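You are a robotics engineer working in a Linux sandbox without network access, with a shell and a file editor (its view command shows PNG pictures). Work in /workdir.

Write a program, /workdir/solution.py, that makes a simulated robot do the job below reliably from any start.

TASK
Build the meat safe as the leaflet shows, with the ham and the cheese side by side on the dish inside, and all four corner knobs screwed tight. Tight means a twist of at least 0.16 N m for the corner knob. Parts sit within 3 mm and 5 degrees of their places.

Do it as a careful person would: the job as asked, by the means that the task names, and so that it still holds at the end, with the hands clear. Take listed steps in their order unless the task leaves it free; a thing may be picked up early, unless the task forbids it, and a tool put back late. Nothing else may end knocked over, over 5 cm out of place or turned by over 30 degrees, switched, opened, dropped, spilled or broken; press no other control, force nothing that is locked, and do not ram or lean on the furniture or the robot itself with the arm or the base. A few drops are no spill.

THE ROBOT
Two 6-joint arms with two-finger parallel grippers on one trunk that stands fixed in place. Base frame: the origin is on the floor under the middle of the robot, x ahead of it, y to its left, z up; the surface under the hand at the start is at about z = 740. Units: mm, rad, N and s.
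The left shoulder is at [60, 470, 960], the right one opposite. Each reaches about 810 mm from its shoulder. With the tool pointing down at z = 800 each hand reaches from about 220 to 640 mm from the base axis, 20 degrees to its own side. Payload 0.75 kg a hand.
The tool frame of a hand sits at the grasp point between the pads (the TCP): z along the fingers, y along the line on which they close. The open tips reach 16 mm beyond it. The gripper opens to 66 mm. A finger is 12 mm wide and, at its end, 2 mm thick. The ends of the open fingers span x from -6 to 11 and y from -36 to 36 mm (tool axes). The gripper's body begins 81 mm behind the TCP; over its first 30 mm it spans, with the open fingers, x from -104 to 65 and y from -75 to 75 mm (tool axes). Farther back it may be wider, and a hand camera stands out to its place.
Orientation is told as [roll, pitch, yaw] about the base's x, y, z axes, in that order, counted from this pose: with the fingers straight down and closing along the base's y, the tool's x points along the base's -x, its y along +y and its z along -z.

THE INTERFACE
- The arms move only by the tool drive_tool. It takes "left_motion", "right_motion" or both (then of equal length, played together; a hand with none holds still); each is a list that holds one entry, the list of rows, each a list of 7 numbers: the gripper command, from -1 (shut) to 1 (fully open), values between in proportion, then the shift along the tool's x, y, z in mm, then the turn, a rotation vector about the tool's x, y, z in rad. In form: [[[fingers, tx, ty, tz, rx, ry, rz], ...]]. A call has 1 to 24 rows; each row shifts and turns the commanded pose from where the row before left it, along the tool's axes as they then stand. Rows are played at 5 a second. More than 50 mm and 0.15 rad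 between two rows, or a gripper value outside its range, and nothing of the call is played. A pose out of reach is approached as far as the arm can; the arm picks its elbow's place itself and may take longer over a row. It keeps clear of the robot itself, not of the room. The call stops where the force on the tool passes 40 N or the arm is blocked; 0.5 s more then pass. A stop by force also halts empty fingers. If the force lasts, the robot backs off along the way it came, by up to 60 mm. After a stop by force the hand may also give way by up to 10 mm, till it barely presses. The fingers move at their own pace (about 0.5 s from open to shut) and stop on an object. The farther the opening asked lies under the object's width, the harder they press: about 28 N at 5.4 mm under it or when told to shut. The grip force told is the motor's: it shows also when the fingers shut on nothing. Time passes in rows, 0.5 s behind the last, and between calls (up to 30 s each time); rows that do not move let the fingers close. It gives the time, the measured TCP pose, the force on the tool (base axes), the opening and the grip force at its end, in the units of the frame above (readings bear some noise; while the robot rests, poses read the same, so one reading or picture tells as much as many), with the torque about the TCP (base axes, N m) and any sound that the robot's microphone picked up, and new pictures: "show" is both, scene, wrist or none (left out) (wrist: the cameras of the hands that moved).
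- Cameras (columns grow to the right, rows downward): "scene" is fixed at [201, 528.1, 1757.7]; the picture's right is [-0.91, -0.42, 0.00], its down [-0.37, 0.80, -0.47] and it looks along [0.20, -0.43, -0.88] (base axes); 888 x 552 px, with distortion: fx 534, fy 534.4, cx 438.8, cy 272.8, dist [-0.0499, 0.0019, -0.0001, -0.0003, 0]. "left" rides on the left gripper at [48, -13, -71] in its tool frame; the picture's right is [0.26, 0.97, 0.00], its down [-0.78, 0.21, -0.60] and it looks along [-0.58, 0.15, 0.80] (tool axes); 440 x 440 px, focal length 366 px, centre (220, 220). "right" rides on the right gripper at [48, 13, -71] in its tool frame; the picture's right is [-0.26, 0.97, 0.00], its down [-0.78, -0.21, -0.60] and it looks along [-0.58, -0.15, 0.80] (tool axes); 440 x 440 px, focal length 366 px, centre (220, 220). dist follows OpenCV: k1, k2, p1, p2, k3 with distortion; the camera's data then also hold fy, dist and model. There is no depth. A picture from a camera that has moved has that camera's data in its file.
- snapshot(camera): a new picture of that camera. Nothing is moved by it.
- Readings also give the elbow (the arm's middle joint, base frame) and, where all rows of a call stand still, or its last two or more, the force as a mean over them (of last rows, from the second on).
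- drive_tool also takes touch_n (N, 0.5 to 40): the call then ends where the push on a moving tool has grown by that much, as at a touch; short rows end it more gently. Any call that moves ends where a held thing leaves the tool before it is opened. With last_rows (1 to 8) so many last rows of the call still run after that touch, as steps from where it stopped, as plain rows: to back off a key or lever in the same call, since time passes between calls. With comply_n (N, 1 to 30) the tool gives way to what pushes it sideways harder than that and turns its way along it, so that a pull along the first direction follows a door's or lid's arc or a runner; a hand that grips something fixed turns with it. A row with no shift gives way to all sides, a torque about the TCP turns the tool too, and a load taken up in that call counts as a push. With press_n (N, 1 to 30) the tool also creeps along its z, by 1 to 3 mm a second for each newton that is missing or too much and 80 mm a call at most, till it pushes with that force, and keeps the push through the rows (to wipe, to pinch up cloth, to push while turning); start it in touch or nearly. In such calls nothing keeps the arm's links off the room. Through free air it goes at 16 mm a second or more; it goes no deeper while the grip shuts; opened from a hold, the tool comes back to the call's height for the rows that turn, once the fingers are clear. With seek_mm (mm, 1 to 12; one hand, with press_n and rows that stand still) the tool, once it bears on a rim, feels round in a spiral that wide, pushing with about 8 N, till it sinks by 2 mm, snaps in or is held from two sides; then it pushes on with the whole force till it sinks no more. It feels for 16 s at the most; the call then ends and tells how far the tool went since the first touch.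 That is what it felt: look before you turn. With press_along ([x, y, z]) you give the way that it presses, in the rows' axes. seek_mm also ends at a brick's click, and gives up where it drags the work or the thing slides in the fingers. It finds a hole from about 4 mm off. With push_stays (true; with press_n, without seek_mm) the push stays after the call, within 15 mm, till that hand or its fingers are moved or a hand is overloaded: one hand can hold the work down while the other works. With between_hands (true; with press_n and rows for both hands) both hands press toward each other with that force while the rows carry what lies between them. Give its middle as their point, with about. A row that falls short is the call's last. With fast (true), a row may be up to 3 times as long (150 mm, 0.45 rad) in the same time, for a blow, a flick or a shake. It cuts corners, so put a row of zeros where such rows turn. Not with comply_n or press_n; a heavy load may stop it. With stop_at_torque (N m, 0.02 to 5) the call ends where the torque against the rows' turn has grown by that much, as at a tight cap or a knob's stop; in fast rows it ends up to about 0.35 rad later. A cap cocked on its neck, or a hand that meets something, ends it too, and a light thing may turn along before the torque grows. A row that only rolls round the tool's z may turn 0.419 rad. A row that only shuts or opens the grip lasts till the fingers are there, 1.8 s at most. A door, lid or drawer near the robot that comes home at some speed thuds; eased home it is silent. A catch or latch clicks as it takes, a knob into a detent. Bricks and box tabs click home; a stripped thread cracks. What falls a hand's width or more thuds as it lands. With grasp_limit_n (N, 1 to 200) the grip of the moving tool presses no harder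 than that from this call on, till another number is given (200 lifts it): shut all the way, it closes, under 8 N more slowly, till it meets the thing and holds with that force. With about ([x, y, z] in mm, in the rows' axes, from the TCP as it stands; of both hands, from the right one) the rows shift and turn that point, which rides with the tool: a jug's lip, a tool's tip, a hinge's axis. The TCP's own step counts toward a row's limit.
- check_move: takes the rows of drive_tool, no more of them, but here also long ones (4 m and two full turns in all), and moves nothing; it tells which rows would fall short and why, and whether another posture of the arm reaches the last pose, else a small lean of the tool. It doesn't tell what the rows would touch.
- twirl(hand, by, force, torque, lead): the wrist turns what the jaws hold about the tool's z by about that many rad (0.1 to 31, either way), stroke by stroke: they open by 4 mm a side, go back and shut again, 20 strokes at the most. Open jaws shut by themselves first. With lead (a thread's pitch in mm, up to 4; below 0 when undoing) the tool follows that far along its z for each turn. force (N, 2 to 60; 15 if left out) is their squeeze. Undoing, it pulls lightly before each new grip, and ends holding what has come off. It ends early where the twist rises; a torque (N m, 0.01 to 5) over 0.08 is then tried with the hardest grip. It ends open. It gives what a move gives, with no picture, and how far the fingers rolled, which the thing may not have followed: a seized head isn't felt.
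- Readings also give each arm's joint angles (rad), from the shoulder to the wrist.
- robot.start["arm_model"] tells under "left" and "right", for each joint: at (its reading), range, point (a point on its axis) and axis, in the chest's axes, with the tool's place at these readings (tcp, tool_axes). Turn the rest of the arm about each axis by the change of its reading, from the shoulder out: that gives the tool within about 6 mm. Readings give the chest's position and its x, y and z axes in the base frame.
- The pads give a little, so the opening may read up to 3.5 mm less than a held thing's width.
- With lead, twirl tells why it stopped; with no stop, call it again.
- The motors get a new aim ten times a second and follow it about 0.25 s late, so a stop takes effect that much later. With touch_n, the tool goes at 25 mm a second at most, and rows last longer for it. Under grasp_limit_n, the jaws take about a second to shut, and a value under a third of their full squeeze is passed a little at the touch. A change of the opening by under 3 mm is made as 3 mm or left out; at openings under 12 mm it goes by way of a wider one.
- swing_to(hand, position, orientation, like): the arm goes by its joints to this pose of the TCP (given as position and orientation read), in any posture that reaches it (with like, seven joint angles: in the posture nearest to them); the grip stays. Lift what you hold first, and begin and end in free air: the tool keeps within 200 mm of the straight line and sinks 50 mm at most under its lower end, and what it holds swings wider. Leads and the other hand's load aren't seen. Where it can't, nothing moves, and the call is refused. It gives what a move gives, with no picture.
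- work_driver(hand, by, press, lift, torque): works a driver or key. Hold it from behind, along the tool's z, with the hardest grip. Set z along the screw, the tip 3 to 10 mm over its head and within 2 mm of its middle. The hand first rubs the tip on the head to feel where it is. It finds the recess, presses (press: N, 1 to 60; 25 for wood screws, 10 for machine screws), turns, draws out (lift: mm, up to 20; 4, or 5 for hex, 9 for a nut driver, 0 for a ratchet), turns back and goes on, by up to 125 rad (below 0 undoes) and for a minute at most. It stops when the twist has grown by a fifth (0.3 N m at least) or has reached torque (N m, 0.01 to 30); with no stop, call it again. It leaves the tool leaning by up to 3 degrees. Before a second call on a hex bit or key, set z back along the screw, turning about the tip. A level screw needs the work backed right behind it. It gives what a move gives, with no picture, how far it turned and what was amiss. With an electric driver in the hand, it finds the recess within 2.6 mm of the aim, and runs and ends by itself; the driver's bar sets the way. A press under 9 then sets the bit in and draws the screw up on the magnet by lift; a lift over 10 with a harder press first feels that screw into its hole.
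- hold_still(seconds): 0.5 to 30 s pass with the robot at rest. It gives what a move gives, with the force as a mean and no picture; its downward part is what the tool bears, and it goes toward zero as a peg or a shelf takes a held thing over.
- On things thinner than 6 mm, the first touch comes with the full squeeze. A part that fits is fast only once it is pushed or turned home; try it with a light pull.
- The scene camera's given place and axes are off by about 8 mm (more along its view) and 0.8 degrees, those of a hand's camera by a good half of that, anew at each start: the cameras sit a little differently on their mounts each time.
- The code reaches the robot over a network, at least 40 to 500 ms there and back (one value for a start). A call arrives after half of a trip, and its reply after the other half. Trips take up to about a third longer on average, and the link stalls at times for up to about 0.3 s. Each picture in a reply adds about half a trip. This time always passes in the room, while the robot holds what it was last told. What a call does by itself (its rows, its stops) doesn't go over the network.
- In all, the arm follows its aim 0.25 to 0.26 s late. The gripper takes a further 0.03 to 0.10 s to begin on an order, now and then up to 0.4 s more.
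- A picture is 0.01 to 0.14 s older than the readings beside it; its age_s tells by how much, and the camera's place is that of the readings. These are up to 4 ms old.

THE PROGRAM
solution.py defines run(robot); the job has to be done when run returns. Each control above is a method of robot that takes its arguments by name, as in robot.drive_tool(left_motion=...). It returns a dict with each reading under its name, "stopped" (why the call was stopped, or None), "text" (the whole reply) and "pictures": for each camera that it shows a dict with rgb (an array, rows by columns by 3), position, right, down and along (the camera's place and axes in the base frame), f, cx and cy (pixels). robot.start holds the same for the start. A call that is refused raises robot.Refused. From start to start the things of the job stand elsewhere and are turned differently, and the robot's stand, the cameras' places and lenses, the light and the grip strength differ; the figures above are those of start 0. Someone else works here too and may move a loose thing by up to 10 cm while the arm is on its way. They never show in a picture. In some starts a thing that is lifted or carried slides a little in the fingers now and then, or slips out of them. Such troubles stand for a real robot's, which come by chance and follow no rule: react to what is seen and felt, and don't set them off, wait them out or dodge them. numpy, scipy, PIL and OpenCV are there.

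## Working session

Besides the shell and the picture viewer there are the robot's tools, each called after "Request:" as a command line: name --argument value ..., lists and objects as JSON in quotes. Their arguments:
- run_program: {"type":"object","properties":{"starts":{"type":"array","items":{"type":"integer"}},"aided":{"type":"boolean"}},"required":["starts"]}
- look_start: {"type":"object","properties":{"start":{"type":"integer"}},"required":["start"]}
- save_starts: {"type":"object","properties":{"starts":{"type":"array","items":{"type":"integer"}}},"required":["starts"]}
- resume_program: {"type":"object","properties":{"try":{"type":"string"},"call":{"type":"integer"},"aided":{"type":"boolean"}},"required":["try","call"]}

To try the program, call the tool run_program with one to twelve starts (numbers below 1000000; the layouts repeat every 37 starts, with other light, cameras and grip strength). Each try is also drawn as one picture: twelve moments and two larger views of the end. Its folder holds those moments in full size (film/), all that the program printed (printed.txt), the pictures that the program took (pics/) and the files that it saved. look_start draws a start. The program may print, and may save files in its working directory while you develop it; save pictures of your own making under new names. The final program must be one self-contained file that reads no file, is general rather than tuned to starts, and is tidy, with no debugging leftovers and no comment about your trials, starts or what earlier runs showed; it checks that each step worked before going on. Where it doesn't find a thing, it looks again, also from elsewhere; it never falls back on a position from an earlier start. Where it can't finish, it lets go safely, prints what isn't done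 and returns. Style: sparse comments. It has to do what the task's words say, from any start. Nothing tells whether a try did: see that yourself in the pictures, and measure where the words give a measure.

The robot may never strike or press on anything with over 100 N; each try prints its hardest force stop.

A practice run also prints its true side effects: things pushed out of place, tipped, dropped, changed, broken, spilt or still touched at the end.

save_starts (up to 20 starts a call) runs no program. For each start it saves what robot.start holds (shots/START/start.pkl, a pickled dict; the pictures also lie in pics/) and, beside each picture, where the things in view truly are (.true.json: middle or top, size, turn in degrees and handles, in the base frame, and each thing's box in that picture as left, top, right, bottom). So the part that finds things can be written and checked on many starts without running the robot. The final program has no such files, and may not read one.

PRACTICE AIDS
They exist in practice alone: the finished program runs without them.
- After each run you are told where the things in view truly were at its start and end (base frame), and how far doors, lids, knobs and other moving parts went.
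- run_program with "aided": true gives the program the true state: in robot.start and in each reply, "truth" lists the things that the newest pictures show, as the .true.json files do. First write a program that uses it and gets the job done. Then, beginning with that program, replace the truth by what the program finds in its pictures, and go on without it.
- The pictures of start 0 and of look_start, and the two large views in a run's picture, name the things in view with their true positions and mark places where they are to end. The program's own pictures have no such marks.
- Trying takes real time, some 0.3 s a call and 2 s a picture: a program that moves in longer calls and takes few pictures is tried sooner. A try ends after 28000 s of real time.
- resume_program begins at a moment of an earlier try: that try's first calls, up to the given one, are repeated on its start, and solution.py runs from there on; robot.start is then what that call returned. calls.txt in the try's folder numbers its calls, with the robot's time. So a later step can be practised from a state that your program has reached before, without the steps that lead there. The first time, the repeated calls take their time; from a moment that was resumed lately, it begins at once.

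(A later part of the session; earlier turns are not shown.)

Request:
run_program --starts '[258,259,260,261,262,263,264,265,266,267]'

```text
start 258: the program ran to its end; ended at 2207 s after 1351 calls; force stops 0; side effects: none; picture: runs/055_start258/film.png
truly, at the start (base frame, mm): safe base middle [379.0, 7.0, 754.0], turned -102.0 degrees; larder dish middle [578.0, -13.0, 749.0], turned -92.0 degrees; piece of ham middle [562.0, -140.0, 759.0], turned 99.0 degrees; small cheese middle [591.0, -238.0, 758.0], turned -100.0 degrees; corner post middle [321.0, 185.0, 829.0], turned -87.0 degrees; corner post middle [381.0, 188.0, 829.0], turned -177.0 degrees; corner post middle [441.0, 191.0, 829.0], turned -87.0 degrees; corner post middle [501.0, 194.0, 829.0], turned 3.0 degrees; long mesh panel middle [462.0, 436.0, 810.0], turned -24.0 degrees; short mesh panel middle [443.0, 392.0, 810.0], turned -24.0 degrees; long mesh panel middle [424.0, 348.0, 810.0], turned -24.0 degrees; short mesh panel middle [404.0, 304.0, 810.0], turned -24.0 degrees; top frame middle [402.0, -275.0, 746.0], turned -89.0 degrees; mesh lid middle [734.0, -365.0, 759.0], turned 87.0 degrees; corner knob middle [289.0, -460.0, 750.0], turned -45.0 degrees; corner knob middle [426.0, -540.0, 750.0], turned -148.0 degrees
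truly, at the end (base frame, mm): safe base middle [377.0, 5.0, 754.0], turned -102.0 degrees; piece of ham middle [384.0, 39.0, 788.0], turned 78.0 degrees; corner post middle [428.0, -104.0, 834.0], turned 78.0 degrees; corner post middle [467.0, 85.0, 834.0], turned 166.0 degrees; corner post middle [287.0, -75.0, 834.0], turned -14.0 degrees; corner post middle [327.0, 114.0, 834.0], turned -103.0 degrees; long mesh panel middle [448.0, -9.0, 831.0], turned -102.0 degrees; short mesh panel middle [357.0, -90.0, 831.0], turned 169.0 degrees; long mesh panel middle [307.0, 20.0, 831.0], turned -102.0 degrees; short mesh panel middle [398.0, 100.0, 831.0], turned -11.0 degrees; top frame middle [378.0, 5.0, 900.0], turned 78.0 degrees; mesh lid middle [378.0, 6.0, 918.0], turned 78.0 degrees; corner knob middle [287.0, -74.0, 917.0], turned 42.0 degrees; corner knob middle [327.0, 114.0, 917.0], turned -148.0 degrees; corner knob middle [467.0, 85.0, 916.0], turned 0.0 degrees; corner knob middle [428.0, -104.0, 917.0], turned 77.0 degrees
The meat safe is built.

start 259: the program ran to its end; ended at 553 s after 209 calls; force stops 0; side effects: none; picture: runs/055_start259/film.png
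truly, at the start (base frame, mm): safe base middle [375.0, 69.0, 754.0], turned -88.0 degrees; larder dish middle [608.0, 68.0, 749.0], turned -82.0 degrees; piece of ham middle [635.0, -78.0, 759.0], turned -5.0 degrees; small cheese middle [608.0, -222.0, 758.0], turned -171.0 degrees; corner post middle [359.0, 231.0, 829.0], turned -90.0 degrees; corner post middle [419.0, 231.0, 829.0], turned -180.0 degrees; corner post middle [479.0, 231.0, 829.0], turned -90.0 degrees; corner post middle [539.0, 231.0, 829.0], turned 0.0 degrees; long mesh panel middle [435.0, 438.0, 810.0], turned 2.0 degrees; short mesh panel middle [437.0, 390.0, 810.0], turned 2.0 degrees; long mesh panel middle [439.0, 342.0, 810.0], turned 2.0 degrees; short mesh panel middle [441.0, 294.0, 810.0], turned 2.0 degrees; top frame middle [383.0, -214.0, 746.0], turned -98.0 degrees; mesh lid middle [621.0, -412.0, 759.0], turned 39.0 degrees; corner knob middle [346.0, -374.0, 750.0], turned 147.0 degrees; corner knob middle [277.0, -401.0, 750.0], turned -40.0 degrees
truly, at the end (base frame, mm): safe base middle [375.0, 69.0, 754.0], turned -88.0 degrees; larder dish middle [374.0, 70.0, 774.0], turned -88.0 degrees; piece of ham middle [644.0, 6.0, 759.0], turned -5.0 degrees; small cheese middle [382.0, -215.0, 758.0], turned -69.0 degrees; corner post middle [359.0, 231.0, 829.0], turned -90.0 degrees; corner post middle [419.0, 231.0, 829.0], turned -180.0 degrees; corner post middle [539.0, 231.0, 829.0], turned 0.0 degrees; long mesh panel middle [435.0, 438.0, 810.0], turned 2.0 degrees; short mesh panel middle [437.0, 390.0, 810.0], turned 2.0 degrees; long mesh panel middle [439.0, 342.0, 810.0], turned 2.0 degrees; short mesh panel middle [441.0, 294.0, 810.0], turned 2.0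 degrees; top frame middle [383.0, -214.0, 746.0], turned -98.0 degrees; mesh lid middle [621.0, -412.0, 759.0], turned 39.0 degrees; corner knob middle [346.0, -374.0, 750.0], turned 147.0 degrees; corner knob middle [277.0, -401.0, 750.0], turned -40.0 degrees; corner knob middle [469.0, -385.0, 750.0], turned 67.0 degrees
Stopped because the ham is out of reach. Not done: the ham, the cheese, the far right post, the far left post, the near right post, the near left post, the far panel, the right panel, the left panel, the near panel, the top frame, the far left knob, the far right knob, the near left knob, the near right knob, the lid.

start 260: the program ran to its end; ended at 2295 s after 1394 calls; force stops 0; side effects: none; picture: runs/055_start260/film.png
truly, at the start (base frame, mm): safe base middle [359.0, 56.0, 754.0], turned -96.0 degrees; larder dish middle [540.0, 82.0, 749.0], turned 90.0 degrees; piece of ham middle [550.0, -93.0, 759.0], turned -93.0 degrees; small cheese middle [472.0, -170.0, 758.0], turned 94.0 degrees; corner post middle [314.0, 225.0, 829.0], turned -81.0 degrees; corner post middle [373.0, 234.0, 829.0], turned -171.0 degrees; corner post middle [433.0, 244.0, 829.0], turned -81.0 degrees; corner post middle [492.0, 253.0, 829.0], turned 9.0 degrees; long mesh panel middle [415.0, 492.0, 810.0], turned -4.0 degrees; short mesh panel middle [411.0, 445.0, 810.0], turned -4.0 degrees; long mesh panel middle [408.0, 397.0, 810.0], turned -4.0 degrees; short mesh panel middle [404.0, 349.0, 810.0], turned -4.0 degrees; top frame middle [334.0, -214.0, 746.0], turned -90.0 degrees; mesh lid middle [631.0, -332.0, 759.0], turned -166.0 degrees; corner knob middle [311.0, -368.0, 750.0], turned 49.0 degrees; corner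 knob middle [325.0, -532.0, 750.0], turned -65.0 degrees
truly, at the end (base frame, mm): safe base middle [359.0, 56.0, 754.0], turned -96.0 degrees; larder dish middle [358.0, 57.0, 774.0], turned 84.0 degrees; piece of ham middle [363.0, 90.0, 788.0], turned 84.0 degrees; small cheese middle [356.0, 23.0, 787.0], turned 114.0 degrees; corner post middle [441.0, 145.0, 834.0], turned 171.0 degrees; corner post middle [298.0, 160.0, 834.0], turned -98.0 degrees; corner post middle [420.0, -48.0, 834.0], turned 81.0 degrees; corner post middle [277.0, -32.0, 834.0], turned -9.0 degrees; long mesh panel middle [288.0, 65.0, 831.0], turned -96.0 degrees; short mesh panel middle [370.0, 153.0, 831.0], turned 174.0 degrees; long mesh panel middle [430.0, 49.0, 831.0], turned 84.0 degrees; short mesh panel middle [349.0, -40.0, 831.0], turned 174.0 degrees; top frame middle [360.0, 57.0, 900.0], turned 84.0 degrees; mesh lid middle [360.0, 57.0, 918.0], turned -96.0 degrees; corner knob middle [299.0, 160.0, 917.0], turned -42.0 degrees; corner knob middle [421.0, -48.0, 916.0], turned -177.0 degrees
The meat safe is built.

start 261: the program ran to its end; ended at 2611 s after 1452 calls; force stops 0; side effects: none; picture: runs/055_start261/film.png
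truly, at the start (base frame, mm): safe base middle [369.0, 53.0, 754.0], turned -100.0 degrees; larder dish middle [578.0, 103.0, 749.0], turned -68.0 degrees; piece of ham middle [574.0, -55.0, 759.0], turned 26.0 degrees; small cheese middle [601.0, -147.0, 758.0], turned 5.0 degrees; corner post middle [342.0, 248.0, 829.0], turned -94.0 degrees; corner post middle [402.0, 243.0, 829.0], turned 176.0 degrees; corner post middle [462.0, 239.0, 829.0], turned -94.0 degrees; corner post middle [522.0, 235.0, 829.0], turned -4.0 degrees; long mesh panel middle [444.0, 465.0, 810.0], turned -20.0 degrees; short mesh panel middle [428.0, 420.0, 810.0], turned -20.0 degrees; long mesh panel middle [412.0, 375.0, 810.0], turned -20.0 degrees; short mesh panel middle [396.0, 330.0, 810.0], turned -20.0 degrees; top frame middle [420.0, -233.0, 746.0], turned -91.0 degrees; mesh lid middle [747.0, -336.0, 759.0], turned 100.0 degrees; corner knob middle [367.0, -415.0, 750.0], turned 41.0 degrees; corner knob middle [313.0, -428.0, 750.0], turned 30.0 degrees
truly, at the end (base frame, mm): safe base middle [370.0, 53.0, 754.0], turned -100.0 degrees; larder dish middle [369.0, 53.0, 774.0], turned -100.0 degrees; piece of ham middle [374.0, 87.0, 788.0], turned 81.0 degrees; small cheese middle [364.0, 16.0, 787.0], turned 99.0 degrees; corner post middle [424.0, -55.0, 834.0], turned 78.0 degrees; corner post middle [282.0, -30.0, 834.0], turned -12.0 degrees; short mesh panel middle [386.0, 148.0, 831.0], turned 171.0 degrees; long mesh panel middle [441.0, 41.0, 831.0], turned 81.0 degrees; short mesh panel middle [353.0, -43.0, 831.0], turned -9.0 degrees; top frame middle [369.0, 52.0, 900.0], turned 80.0 degrees; mesh lid middle [369.0, 53.0, 918.0], turned -100.0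 degrees; corner knob middle [315.0, 161.0, 916.0], turned -161.0 degrees; corner knob middle [283.0, -30.0, 917.0], turned -131.0 degrees; corner knob middle [457.0, 135.0, 916.0], turned -8.0 degrees; corner knob middle [424.0, -55.0, 917.0], turned 158.0 degrees; panel block middle [420.0, 397.0, 755.0], turned -110.0 degrees
The meat safe is built.

start 262: the program ran to its end; ended at 2424 s after 1361 calls; force stops 0; side effects: none; picture: runs/055_start262/film.png
truly, at the start (base frame, mm): safe base middle [387.0, -38.0, 754.0], turned -83.0 degrees; larder dish middle [588.0, 7.0, 749.0], turned 178.0 degrees; piece of ham middle [637.0, -157.0, 759.0], turned -33.0 degrees; small cheese middle [565.0, -270.0, 758.0], turned -116.0 degrees; corner post middle [321.0, 134.0, 829.0], turned -91.0 degrees; corner post middle [381.0, 133.0, 829.0], turned 179.0 degrees; corner post middle [441.0, 131.0, 829.0], turned -91.0 degrees; corner post middle [501.0, 130.0, 829.0], turned -1.0 degrees; long mesh panel middle [454.0, 355.0, 810.0], turned -8.0 degrees; short mesh panel middle [447.0, 307.0, 810.0], turned -8.0 degrees; long mesh panel middle [440.0, 260.0, 810.0], turned -8.0 degrees; short mesh panel middle [434.0, 212.0, 810.0], turned -8.0 degrees; top frame middle [385.0, -313.0, 746.0], turned -94.0 degrees; mesh lid middle [683.0, -458.0, 759.0], turned 93.0 degrees; corner knob middle [402.0, -479.0, 750.0], turned 9.0 degrees; corner knob middle [368.0, -555.0, 750.0], turned 100.0 degrees
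truly, at the end (base frame, mm): safe base middle [357.0, -34.0, 754.0], turned -86.0 degrees; larder dish middle [357.0, -34.0, 774.0], turned -86.0 degrees; piece of ham middle [354.0, 1.0, 788.0], turned -86.0 degrees; small cheese middle [359.0, -68.0, 787.0], turned 170.0 degrees; corner post middle [421.0, 68.0, 834.0], turned -178.0 degrees; corner post middle [436.0, -125.0, 834.0], turned 92.0 degrees; corner post middle [277.0, 58.0, 834.0], turned -87.0 degrees; corner post middle [292.0, -136.0, 834.0], turned 2.0 degrees; long mesh panel middle [285.0, -39.0, 831.0], turned -85.0 degrees; short mesh panel middle [350.0, 63.0, 831.0], turned 5.0 degrees; long mesh panel middle [429.0, -28.0, 831.0], turned -85.0 degrees; short mesh panel middle [364.0, -131.0, 831.0], turned -175.0 degrees; top frame middle [357.0, -35.0, 900.0], turned 94.0 degrees; mesh lid middle [356.0, -35.0, 918.0], turned 95.0 degrees; corner knob middle [293.0, -135.0, 917.0], turned 110.0 degrees; corner knob middle [277.0, 58.0, 917.0], turned 116.0 degrees
The meat safe is built.

start 263: the program ran to its end; ended at 2230 s after 1322 calls; force stops 0; side effects: none; picture: runs/055_start263/film.png
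truly, at the start (base frame, mm): safe base middle [398.0, 64.0, 754.0], turned -89.0 degrees; larder dish middle [586.0, 36.0, 749.0], turned -93.0 degrees; piece of ham middle [597.0, -109.0, 759.0], turned -9.0 degrees; small cheese middle [623.0, -205.0, 758.0], turned 49.0 degrees; corner post middle [316.0, 257.0, 829.0], turned -92.0 degrees; corner post middle [376.0, 255.0, 829.0], turned 178.0 degrees; corner post middle [436.0, 253.0, 829.0], turned -92.0 degrees; corner post middle [496.0, 252.0, 829.0], turned -2.0 degrees; long mesh panel middle [434.0, 494.0, 810.0], turned 8.0 degrees; short mesh panel middle [441.0, 447.0, 810.0], turned 8.0 degrees; long mesh panel middle [448.0, 399.0, 810.0], turned 8.0 degrees; short mesh panel middle [455.0, 352.0, 810.0], turned 8.0 degrees; top frame middle [413.0, -192.0, 746.0], turned -91.0 degrees; mesh lid middle [667.0, -395.0, 759.0], turned 94.0 degrees; corner knob middle [371.0, -363.0, 750.0], turned 81.0 degrees; corner knob middle [315.0, -414.0, 750.0], turned 0.0 degrees
truly, at the end (base frame, mm): safe base middle [398.0, 63.0, 754.0], turned -88.0 degrees; larder dish middle [397.0, 64.0, 774.0], turned -88.0 degrees; piece of ham middle [396.0, 97.0, 788.0], turned 91.0 degrees; corner post middle [329.0, -36.0, 834.0], turned -1.0 degrees; corner post middle [323.0, 158.0, 834.0], turned -91.0 degrees; corner post middle [473.0, -32.0, 834.0], turned 89.0 degrees; corner post middle [467.0, 162.0, 834.0], turned 179.0 degrees; long mesh panel middle [326.0, 62.0, 831.0], turned -88.0 degrees; short mesh panel middle [396.0, 161.0, 831.0], turned -178.0 degrees; long mesh panel middle [470.0, 66.0, 831.0], turned 92.0 degrees; short mesh panel middle [401.0, -34.0, 831.0], turned -178.0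 degrees; top frame middle [399.0, 64.0, 900.0], turned 91.0 degrees; mesh lid middle [399.0, 64.0, 918.0], turned 91.0 degrees; corner knob middle [323.0, 158.0, 916.0], turned -140.0 degrees; corner knob middle [329.0, -36.0, 916.0], turned 119.0 degrees; corner knob middle [467.0, 162.0, 916.0], turned 2.0 degrees
The meat safe is built.

start 264: the program ran to its end; ended at 3023 s after 1521 calls; force stops 0; side effects: none; picture: runs/055_start264/film.png
truly, at the start (base frame, mm): safe base middle [369.0, -42.0, 754.0], turned -98.0 degrees; larder dish middle [583.0, -42.0, 749.0], turned -63.0 degrees; piece of ham middle [564.0, -197.0, 759.0], turned 24.0 degrees; small cheese middle [590.0, -325.0, 758.0], turned -105.0 degrees; corner post middle [376.0, 132.0, 829.0], turned -86.0 degrees; corner post middle [436.0, 136.0, 829.0], turned -176.0 degrees; corner post middle [495.0, 140.0, 829.0], turned -86.0 degrees; corner post middle [555.0, 145.0, 829.0], turned 4.0 degrees; long mesh panel middle [445.0, 365.0, 810.0], turned -32.0 degrees; short mesh panel middle [419.0, 325.0, 810.0], turned -32.0 degrees; long mesh panel middle [393.0, 284.0, 810.0], turned -32.0 degrees; short mesh panel middle [367.0, 244.0, 810.0], turned -32.0 degrees; top frame middle [388.0, -317.0, 746.0], turned -92.0 degrees; mesh lid middle [647.0, -460.0, 759.0], turned 11.0 degrees; corner knob middle [392.0, -485.0, 750.0], turned 79.0 degrees; corner knob middle [448.0, -479.0, 750.0], turned -81.0 degrees
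truly, at the end (base frame, mm): safe base middle [337.0, -41.0, 754.0], turned -92.0 degrees; larder dish middle [337.0, -40.0, 774.0], turned -92.0 degrees; piece of ham middle [338.0, -6.0, 788.0], turned 89.0 degrees; corner post middle [405.0, -140.0, 834.0], turned 86.0 degrees; corner post middle [412.0, 54.0, 834.0], turned 176.0 degrees; corner post middle [268.0, 59.0, 834.0], turned -95.0 degrees; corner post middle [262.0, -135.0, 834.0], turned -5.0 degrees; long mesh panel middle [409.0, -42.0, 831.0], turned -92.0 degrees; short mesh panel middle [340.0, 57.0, 831.0], turned -1.0 degrees; long mesh panel middle [264.0, -38.0, 831.0], turned -91.0 degrees; short mesh panel middle [334.0, -137.0, 831.0], turned 179.0 degrees; top frame middle [337.0, -41.0, 900.0], turned 88.0 degrees; mesh lid middle [338.0, -40.0, 918.0], turned 88.0 degrees; corner knob middle [412.0, 54.0, 916.0], turned 118.0 degrees; corner knob middle [268.0, 59.0, 916.0], turned -8.0 degrees; corner knob middle [405.0, -140.0, 916.0], turned 29.0 degrees
The meat safe is built.

start 265: the program ran to its end; ended at 2480 s after 1554 calls; force stops 0; side effects: none; picture: runs/055_start265/film.png
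truly, at the start (base frame, mm): safe base middle [367.0, 94.0, 754.0], turned -87.0 degrees; larder dish middle [578.0, 151.0, 749.0], turned 96.0 degrees; piece of ham middle [579.0, 6.0, 759.0], turned -33.0 degrees; small cheese middle [556.0, -148.0, 758.0], turned -176.0 degrees; corner post middle [441.0, 282.0, 829.0], turned -90.0 degrees; corner post middle [501.0, 283.0, 829.0], turned -180.0 degrees; corner post middle [561.0, 283.0, 829.0], turned -90.0 degrees; corner post middle [621.0, 284.0, 829.0], turned 0.0 degrees; long mesh panel middle [468.0, 521.0, 810.0], turned 21.0 degrees; short mesh panel middle [485.0, 476.0, 810.0], turned 21.0 degrees; long mesh panel middle [502.0, 431.0, 810.0], turned 21.0 degrees; short mesh panel middle [519.0, 386.0, 810.0], turned 21.0 degrees; top frame middle [380.0, -165.0, 746.0], turned -87.0 degrees; mesh lid middle [692.0, -301.0, 759.0], turned -4.0 degrees; corner knob middle [377.0, -333.0, 750.0], turned 107.0 degrees; corner knob middle [333.0, -398.0, 750.0], turned 18.0 degrees
truly, at the end (base frame, mm): safe base middle [366.0, 94.0, 754.0], turned -87.0 degrees; larder dish middle [365.0, 95.0, 774.0], turned 93.0 degrees; piece of ham middle [366.0, 129.0, 788.0], turned -88.0 degrees; small cheese middle [366.0, 60.0, 787.0], turned -110.0 degrees; corner post middle [442.0, 1.0, 834.0], turned 91.0 degrees; corner post middle [434.0, 194.0, 834.0], turned -179.0 degrees; corner post middle [299.0, -5.0, 834.0], turned 0.0 degrees; corner post middle [290.0, 188.0, 834.0], turned -90.0 degrees; long mesh panel middle [294.0, 92.0, 831.0], turned -87.0 degrees; short mesh panel middle [362.0, 191.0, 831.0], turned -177.0 degrees; long mesh panel middle [438.0, 98.0, 831.0], turned -87.0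 degrees; short mesh panel middle [371.0, -2.0, 831.0], turned 3.0 degrees; top frame middle [367.0, 95.0, 900.0], turned 93.0 degrees; mesh lid middle [368.0, 95.0, 918.0], turned 93.0 degrees; corner knob middle [442.0, 1.0, 917.0], turned -115.0 degrees; corner knob middle [290.0, 188.0, 917.0], turned 166.0 degrees
The meat safe is built.

start 266: the program ran to its end; ended at 2893 s after 1488 calls; force stops 0; side effects: none; picture: runs/055_start266/film.png
truly, at the start (base frame, mm): safe base middle [401.0, 52.0, 754.0], turned -85.0 degrees; larder dish middle [599.0, 94.0, 749.0], turned -92.0 degrees; piece of ham middle [635.0, -55.0, 759.0], turned -7.0 degrees; small cheese middle [601.0, -186.0, 758.0], turned 158.0 degrees; corner post middle [345.0, 229.0, 829.0], turned -93.0 degrees; corner post middle [405.0, 225.0, 829.0], turned 177.0 degrees; corner post middle [465.0, 222.0, 829.0], turned -93.0 degrees; corner post middle [525.0, 218.0, 829.0], turned -3.0 degrees; long mesh panel middle [398.0, 446.0, 810.0], turned -25.0 degrees; short mesh panel middle [378.0, 403.0, 810.0], turned -25.0 degrees; long mesh panel middle [357.0, 359.0, 810.0], turned -25.0 degrees; short mesh panel middle [336.0, 316.0, 810.0], turned -25.0 degrees; top frame middle [397.0, -227.0, 746.0], turned -105.0 degrees; mesh lid middle [721.0, -390.0, 759.0], turned 82.0 degrees; corner knob middle [396.0, -448.0, 750.0], turned 78.0 degrees; corner knob middle [551.0, -513.0, 750.0], turned -87.0 degrees
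truly, at the end (base frame, mm): safe base middle [401.0, 52.0, 754.0], turned -85.0 degrees; larder dish middle [400.0, 52.0, 774.0], turned -85.0 degrees; piece of ham middle [398.0, 88.0, 788.0], turned -85.0 degrees; small cheese middle [402.0, 16.0, 787.0], turned -130.0 degrees; corner post middle [481.0, -38.0, 834.0], turned 94.0 degrees; corner post middle [464.0, 155.0, 834.0], turned -178.0 degrees; corner post middle [321.0, 143.0, 834.0], turned -88.0 degrees; corner post middle [338.0, -51.0, 834.0], turned 2.0 degrees; long mesh panel middle [329.0, 47.0, 831.0], turned -85.0 degrees; short mesh panel middle [393.0, 149.0, 831.0], turned -175.0 degrees; long mesh panel middle [472.0, 59.0, 831.0], turned 95.0 degrees; short mesh panel middle [410.0, -45.0, 831.0], turned 5.0 degrees; top frame middle [401.0, 53.0, 900.0], turned 95.0 degrees; mesh lid middle [402.0, 54.0, 918.0], turned 95.0 degrees; corner knob middle [338.0, -51.0, 916.0], turned 150.0 degrees; corner knob middle [321.0, 143.0, 916.0], turned 60.0 degrees
The meat safe is built.

start 267: the program ran to its end; ended at 2222 s after 1359 calls; force stops 0; side effects: none; picture: runs/055_start267/film.png
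truly, at the start (base frame, mm): safe base middle [374.0, -48.0, 754.0], turned -89.0 degrees; larder dish middle [613.0, 12.0, 749.0], turned -63.0 degrees; piece of ham middle [564.0, -136.0, 759.0], turned 0.0 degrees; small cheese middle [602.0, -243.0, 758.0], turned 138.0 degrees; corner post middle [350.0, 175.0, 829.0], turned -95.0 degrees; corner post middle [409.0, 170.0, 829.0], turned 175.0 degrees; corner post middle [469.0, 165.0, 829.0], turned -95.0 degrees; corner post middle [529.0, 160.0, 829.0], turned -5.0 degrees; long mesh panel middle [432.0, 399.0, 810.0], turned -5.0 degrees; short mesh panel middle [427.0, 351.0, 810.0], turned -5.0 degrees; long mesh panel middle [423.0, 303.0, 810.0], turned -5.0 degrees; short mesh panel middle [419.0, 256.0, 810.0], turned -5.0 degrees; top frame middle [369.0, -309.0, 746.0], turned -95.0 degrees; mesh lid middle [652.0, -415.0, 759.0], turned -178.0 degrees; corner knob middle [371.0, -534.0, 750.0], turned -105.0 degrees; corner knob middle [328.0, -574.0, 750.0], turned -95.0 degrees
truly, at the end (base frame, mm): safe base middle [374.0, -48.0, 754.0], turned -89.0 degrees; larder dish middle [373.0, -47.0, 774.0], turned -89.0 degrees; piece of ham middle [374.0, -11.0, 788.0], turned -89.0 degrees; small cheese middle [374.0, -83.0, 787.0], turned 159.0 degrees; corner post middle [448.0, -143.0, 834.0], turned 89.0 degrees; corner post middle [443.0, 51.0, 834.0], turned 179.0 degrees; corner post middle [300.0, 47.0, 834.0], turned -89.0 degrees; corner post middle [304.0, -147.0, 834.0], turned -2.0 degrees; long mesh panel middle [445.0, -46.0, 831.0], turned 92.0 degrees; short mesh panel middle [371.0, 49.0, 831.0], turned -178.0 degrees; long mesh panel middle [302.0, -49.0, 831.0],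 turned -88.0 degrees; short mesh panel middle [376.0, -145.0, 831.0], turned -178.0 degrees; top frame middle [374.0, -48.0, 900.0], turned 91.0 degrees; mesh lid middle [375.0, -49.0, 918.0], turned -89.0 degrees; corner knob middle [300.0, 47.0, 917.0], turned 141.0 degrees; corner knob middle [304.0, -147.0, 917.0], turned -20.0 degrees
The meat safe is built.
```

View /workdir/runs/055_start259/film.png

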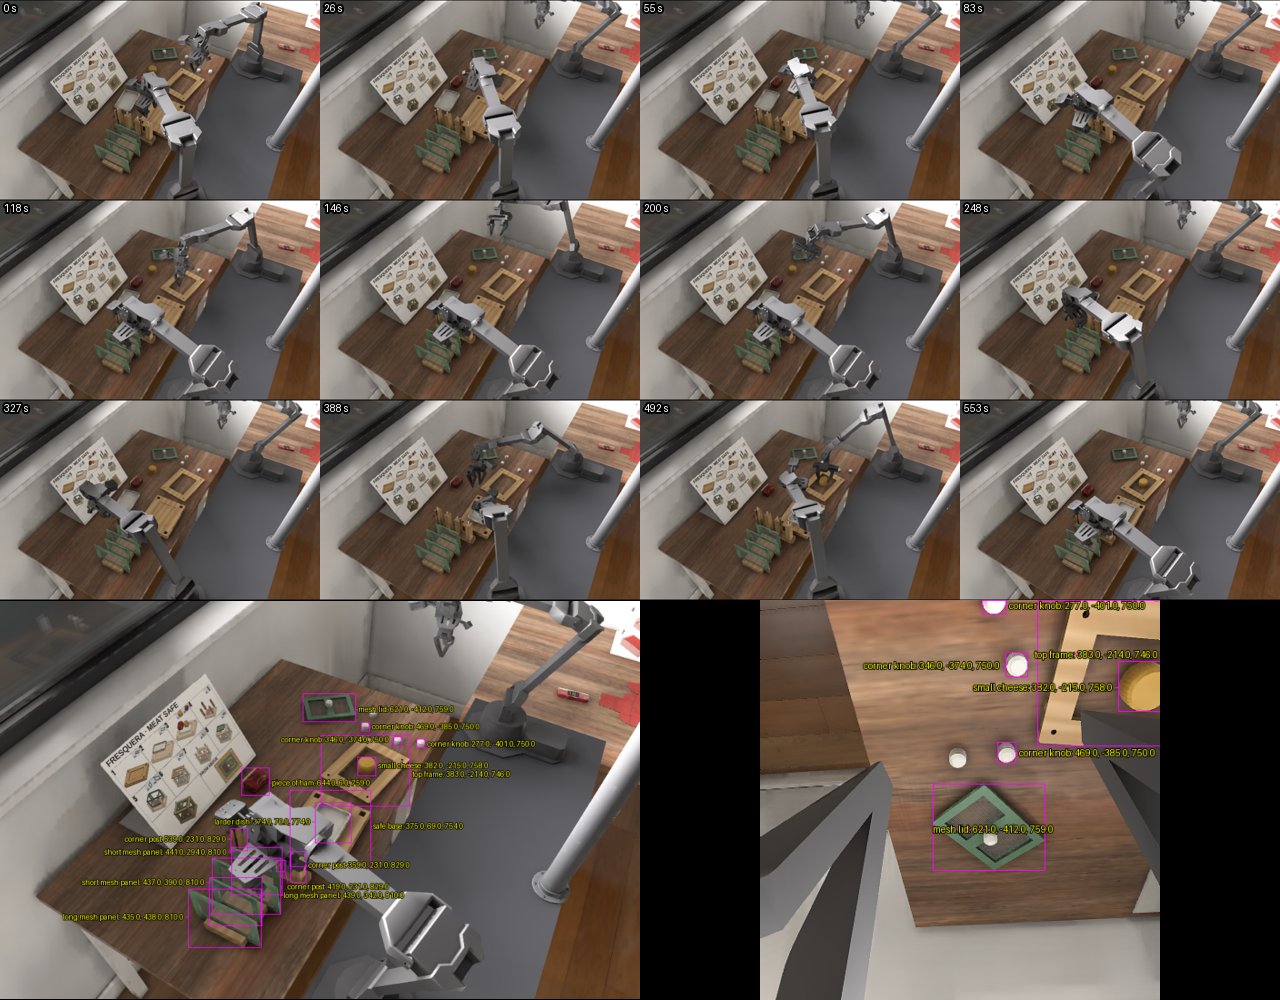

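View /workdir/runs/055_start262/film.png

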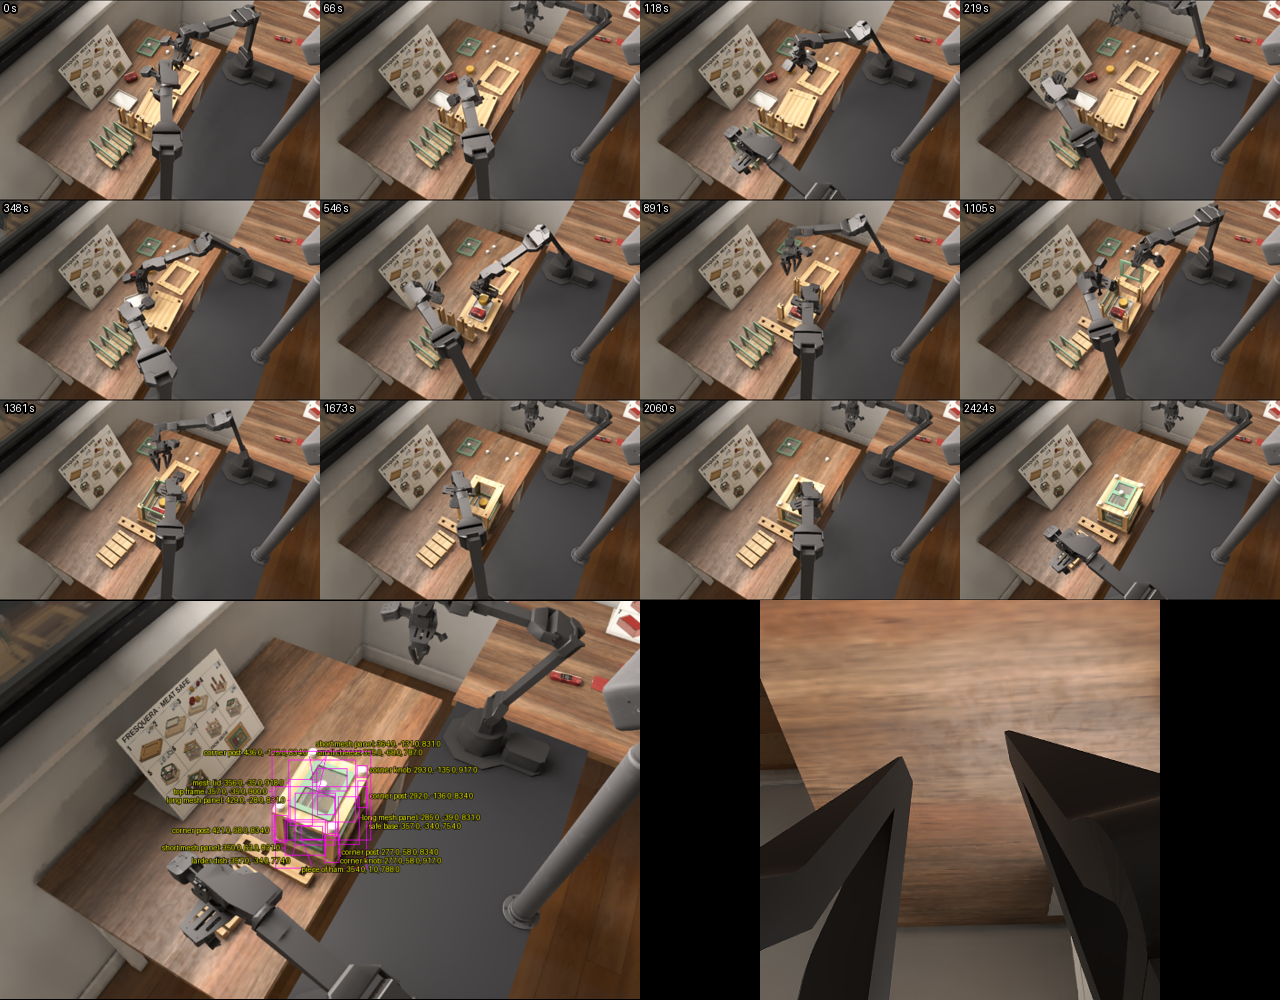

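View /workdir/runs/055_start264/film.png

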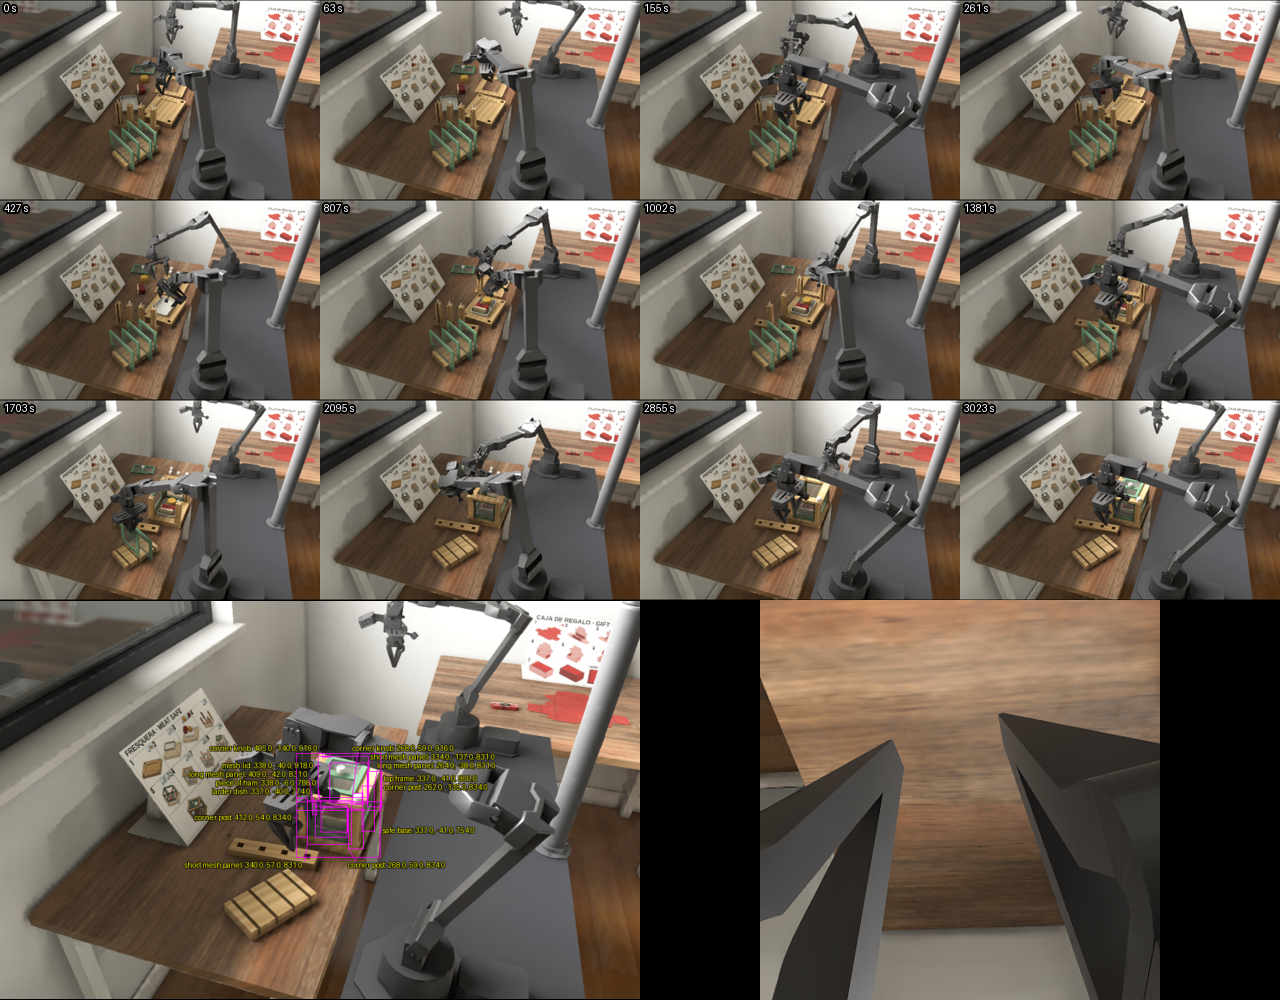

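```bash
cd /workdir; ls runs/055_start262/film; tail -50 runs/055_start259/calls.txt | tr '\n' ';' | cut -c1-1500; cmp solution.py final_v2.py && echo same
```

```text
00_0s.png
01_66s.png
02_118s.png
03_219s.png
04_348s.png
05_546s.png
06_891s.png
07_1105s.png
08_1361s.png
09_1673s.png
10_2060s.png
11_2424s.png
160 459.5 s drive_tool;161 462.4 s drive_tool;162 462.7 s snapshot;163 464.4 s drive_tool;164 464.6 s snapshot;165 466.1 s drive_tool;166 466.4 s snapshot;167 467.5 s drive_tool;168 468.5 s drive_tool;169 469.4 s drive_tool;170 470.4 s drive_tool;171 473.9 s drive_tool;172 475.7 s drive_tool;173 477.0 s drive_tool;174 477.3 s snapshot;175 483.1 s drive_tool;176 486.4 s drive_tool;177 492.1 s drive_tool;178 495.2 s drive_tool;179 495.5 s snapshot;180 498.6 s drive_tool;181 498.9 s snapshot;182 499.2 s snapshot;183 500.5 s drive_tool;184 501.5 s drive_tool;185 502.6 s drive_tool;186 503.6 s drive_tool;187 504.5 s drive_tool;188 504.8 s snapshot;189 505.1 s snapshot;190 506.6 s drive_tool;191 506.8 s snapshot;192 507.1 s snapshot;193 508.7 s drive_tool;194 509.6 s drive_tool;195 510.6 s drive_tool;196 511.6 s drive_tool;197 512.7 s drive_tool;198 512.9 s snapshot;199 513.3 s snapshot;200 515.2 s drive_tool;201 517.0 s drive_tool;202 518.4 s drive_tool;203 518.6 s snapshot;204 519.0 s snapshot;205 539.6 s hold_still;206 540.8 s hold_still;207 546.4 s drive_tool;208 548.1 s drive_tool;209 552.5 s drive_tool;
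same
```

```bash
cd /workdir && cmp solution.py final_v2.py && echo identical && python3 -m py_compile solution.py && echo compiles && wc -l solution.py && grep -nE "open\(|pickle|np\.load|imread|imwrite|\"truth\"|'truth'" solution.py; echo ---; grep -nE "^\s*#|  # " solution.py | head -80; echo ---; ls -d */ | head -40
```

```text
identical
compiles
2096 solution.py
---
31:# ---------------------------------------------------------------- geometry
137:# ---------------------------------------------------------------- arms
337:# ---------------------------------------------------------------- seeing
663:# ---------------------------------------------------------------- the parts
723:    mouth = slab(79, 54, -RECESS, 6)  # Edges in here would be taken for those of the recess.
870:# ---------------------------------------------------------------- self-calibration
929:# ---------------------------------------------------------------- moving about and looking
1074:# ---------------------------------------------------------------- finding the parts
1298:# ---------------------------------------------------------------- choosing grasps
1488:# ---------------------------------------------------------------- taking and putting
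1528:        if thing in self.panels:  # Seen edge-on, a panel shows only where its plane lies.
1738:        if seat.depth == POST_HEIGHT:  # A panel waits beside its line, clear of the studs.
1903:# ---------------------------------------------------------------- the job
---
__pycache__/
pics/
runs/
shots/
src/
src_bak1/
src_bak10/
src_bak11/
src_bak2/
src_bak3/
src_bak4/
src_bak5/
src_bak6/
src_bak7/
src_bak8/
src_bak9/
start0/
v/
```

```bash
cd /workdir && find . -maxdepth 3 -type d -name "*055*" | sort | head -20; for d in $(find . -maxdepth 3 -type d -name "*055*" | sort); do for f in $(find $d -maxdepth 2 -name printed.txt | sort); do echo "== $f"; tail -n 8 $f; done; done
```

```text
./runs/055_start258
./runs/055_start259
./runs/055_start260
./runs/055_start261
./runs/055_start262
./runs/055_start263
./runs/055_start264
./runs/055_start265
./runs/055_start266
./runs/055_start267
== ./runs/055_start258/printed.txt
The meat safe is built.
== ./runs/055_start259/printed.txt
Stopped because the ham is out of reach. Not done: the ham, the cheese, the far right post, the far left post, the near right post, the near left post, the far panel, the right panel, the left panel, the near panel, the top frame, the far left knob, the far right knob, the near left knob, the near right knob, the lid.
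== ./runs/055_start260/printed.txt
The meat safe is built.
== ./runs/055_start261/printed.txt
The meat safe is built.
== ./runs/055_start262/printed.txt
The meat safe is built.
== ./runs/055_start263/printed.txt
The meat safe is built.
== ./runs/055_start264/printed.txt
The meat safe is built.
== ./runs/055_start265/printed.txt
The meat safe is built.
== ./runs/055_start266/printed.txt
The meat safe is built.
== ./runs/055_start267/printed.txt
The meat safe is built.
```

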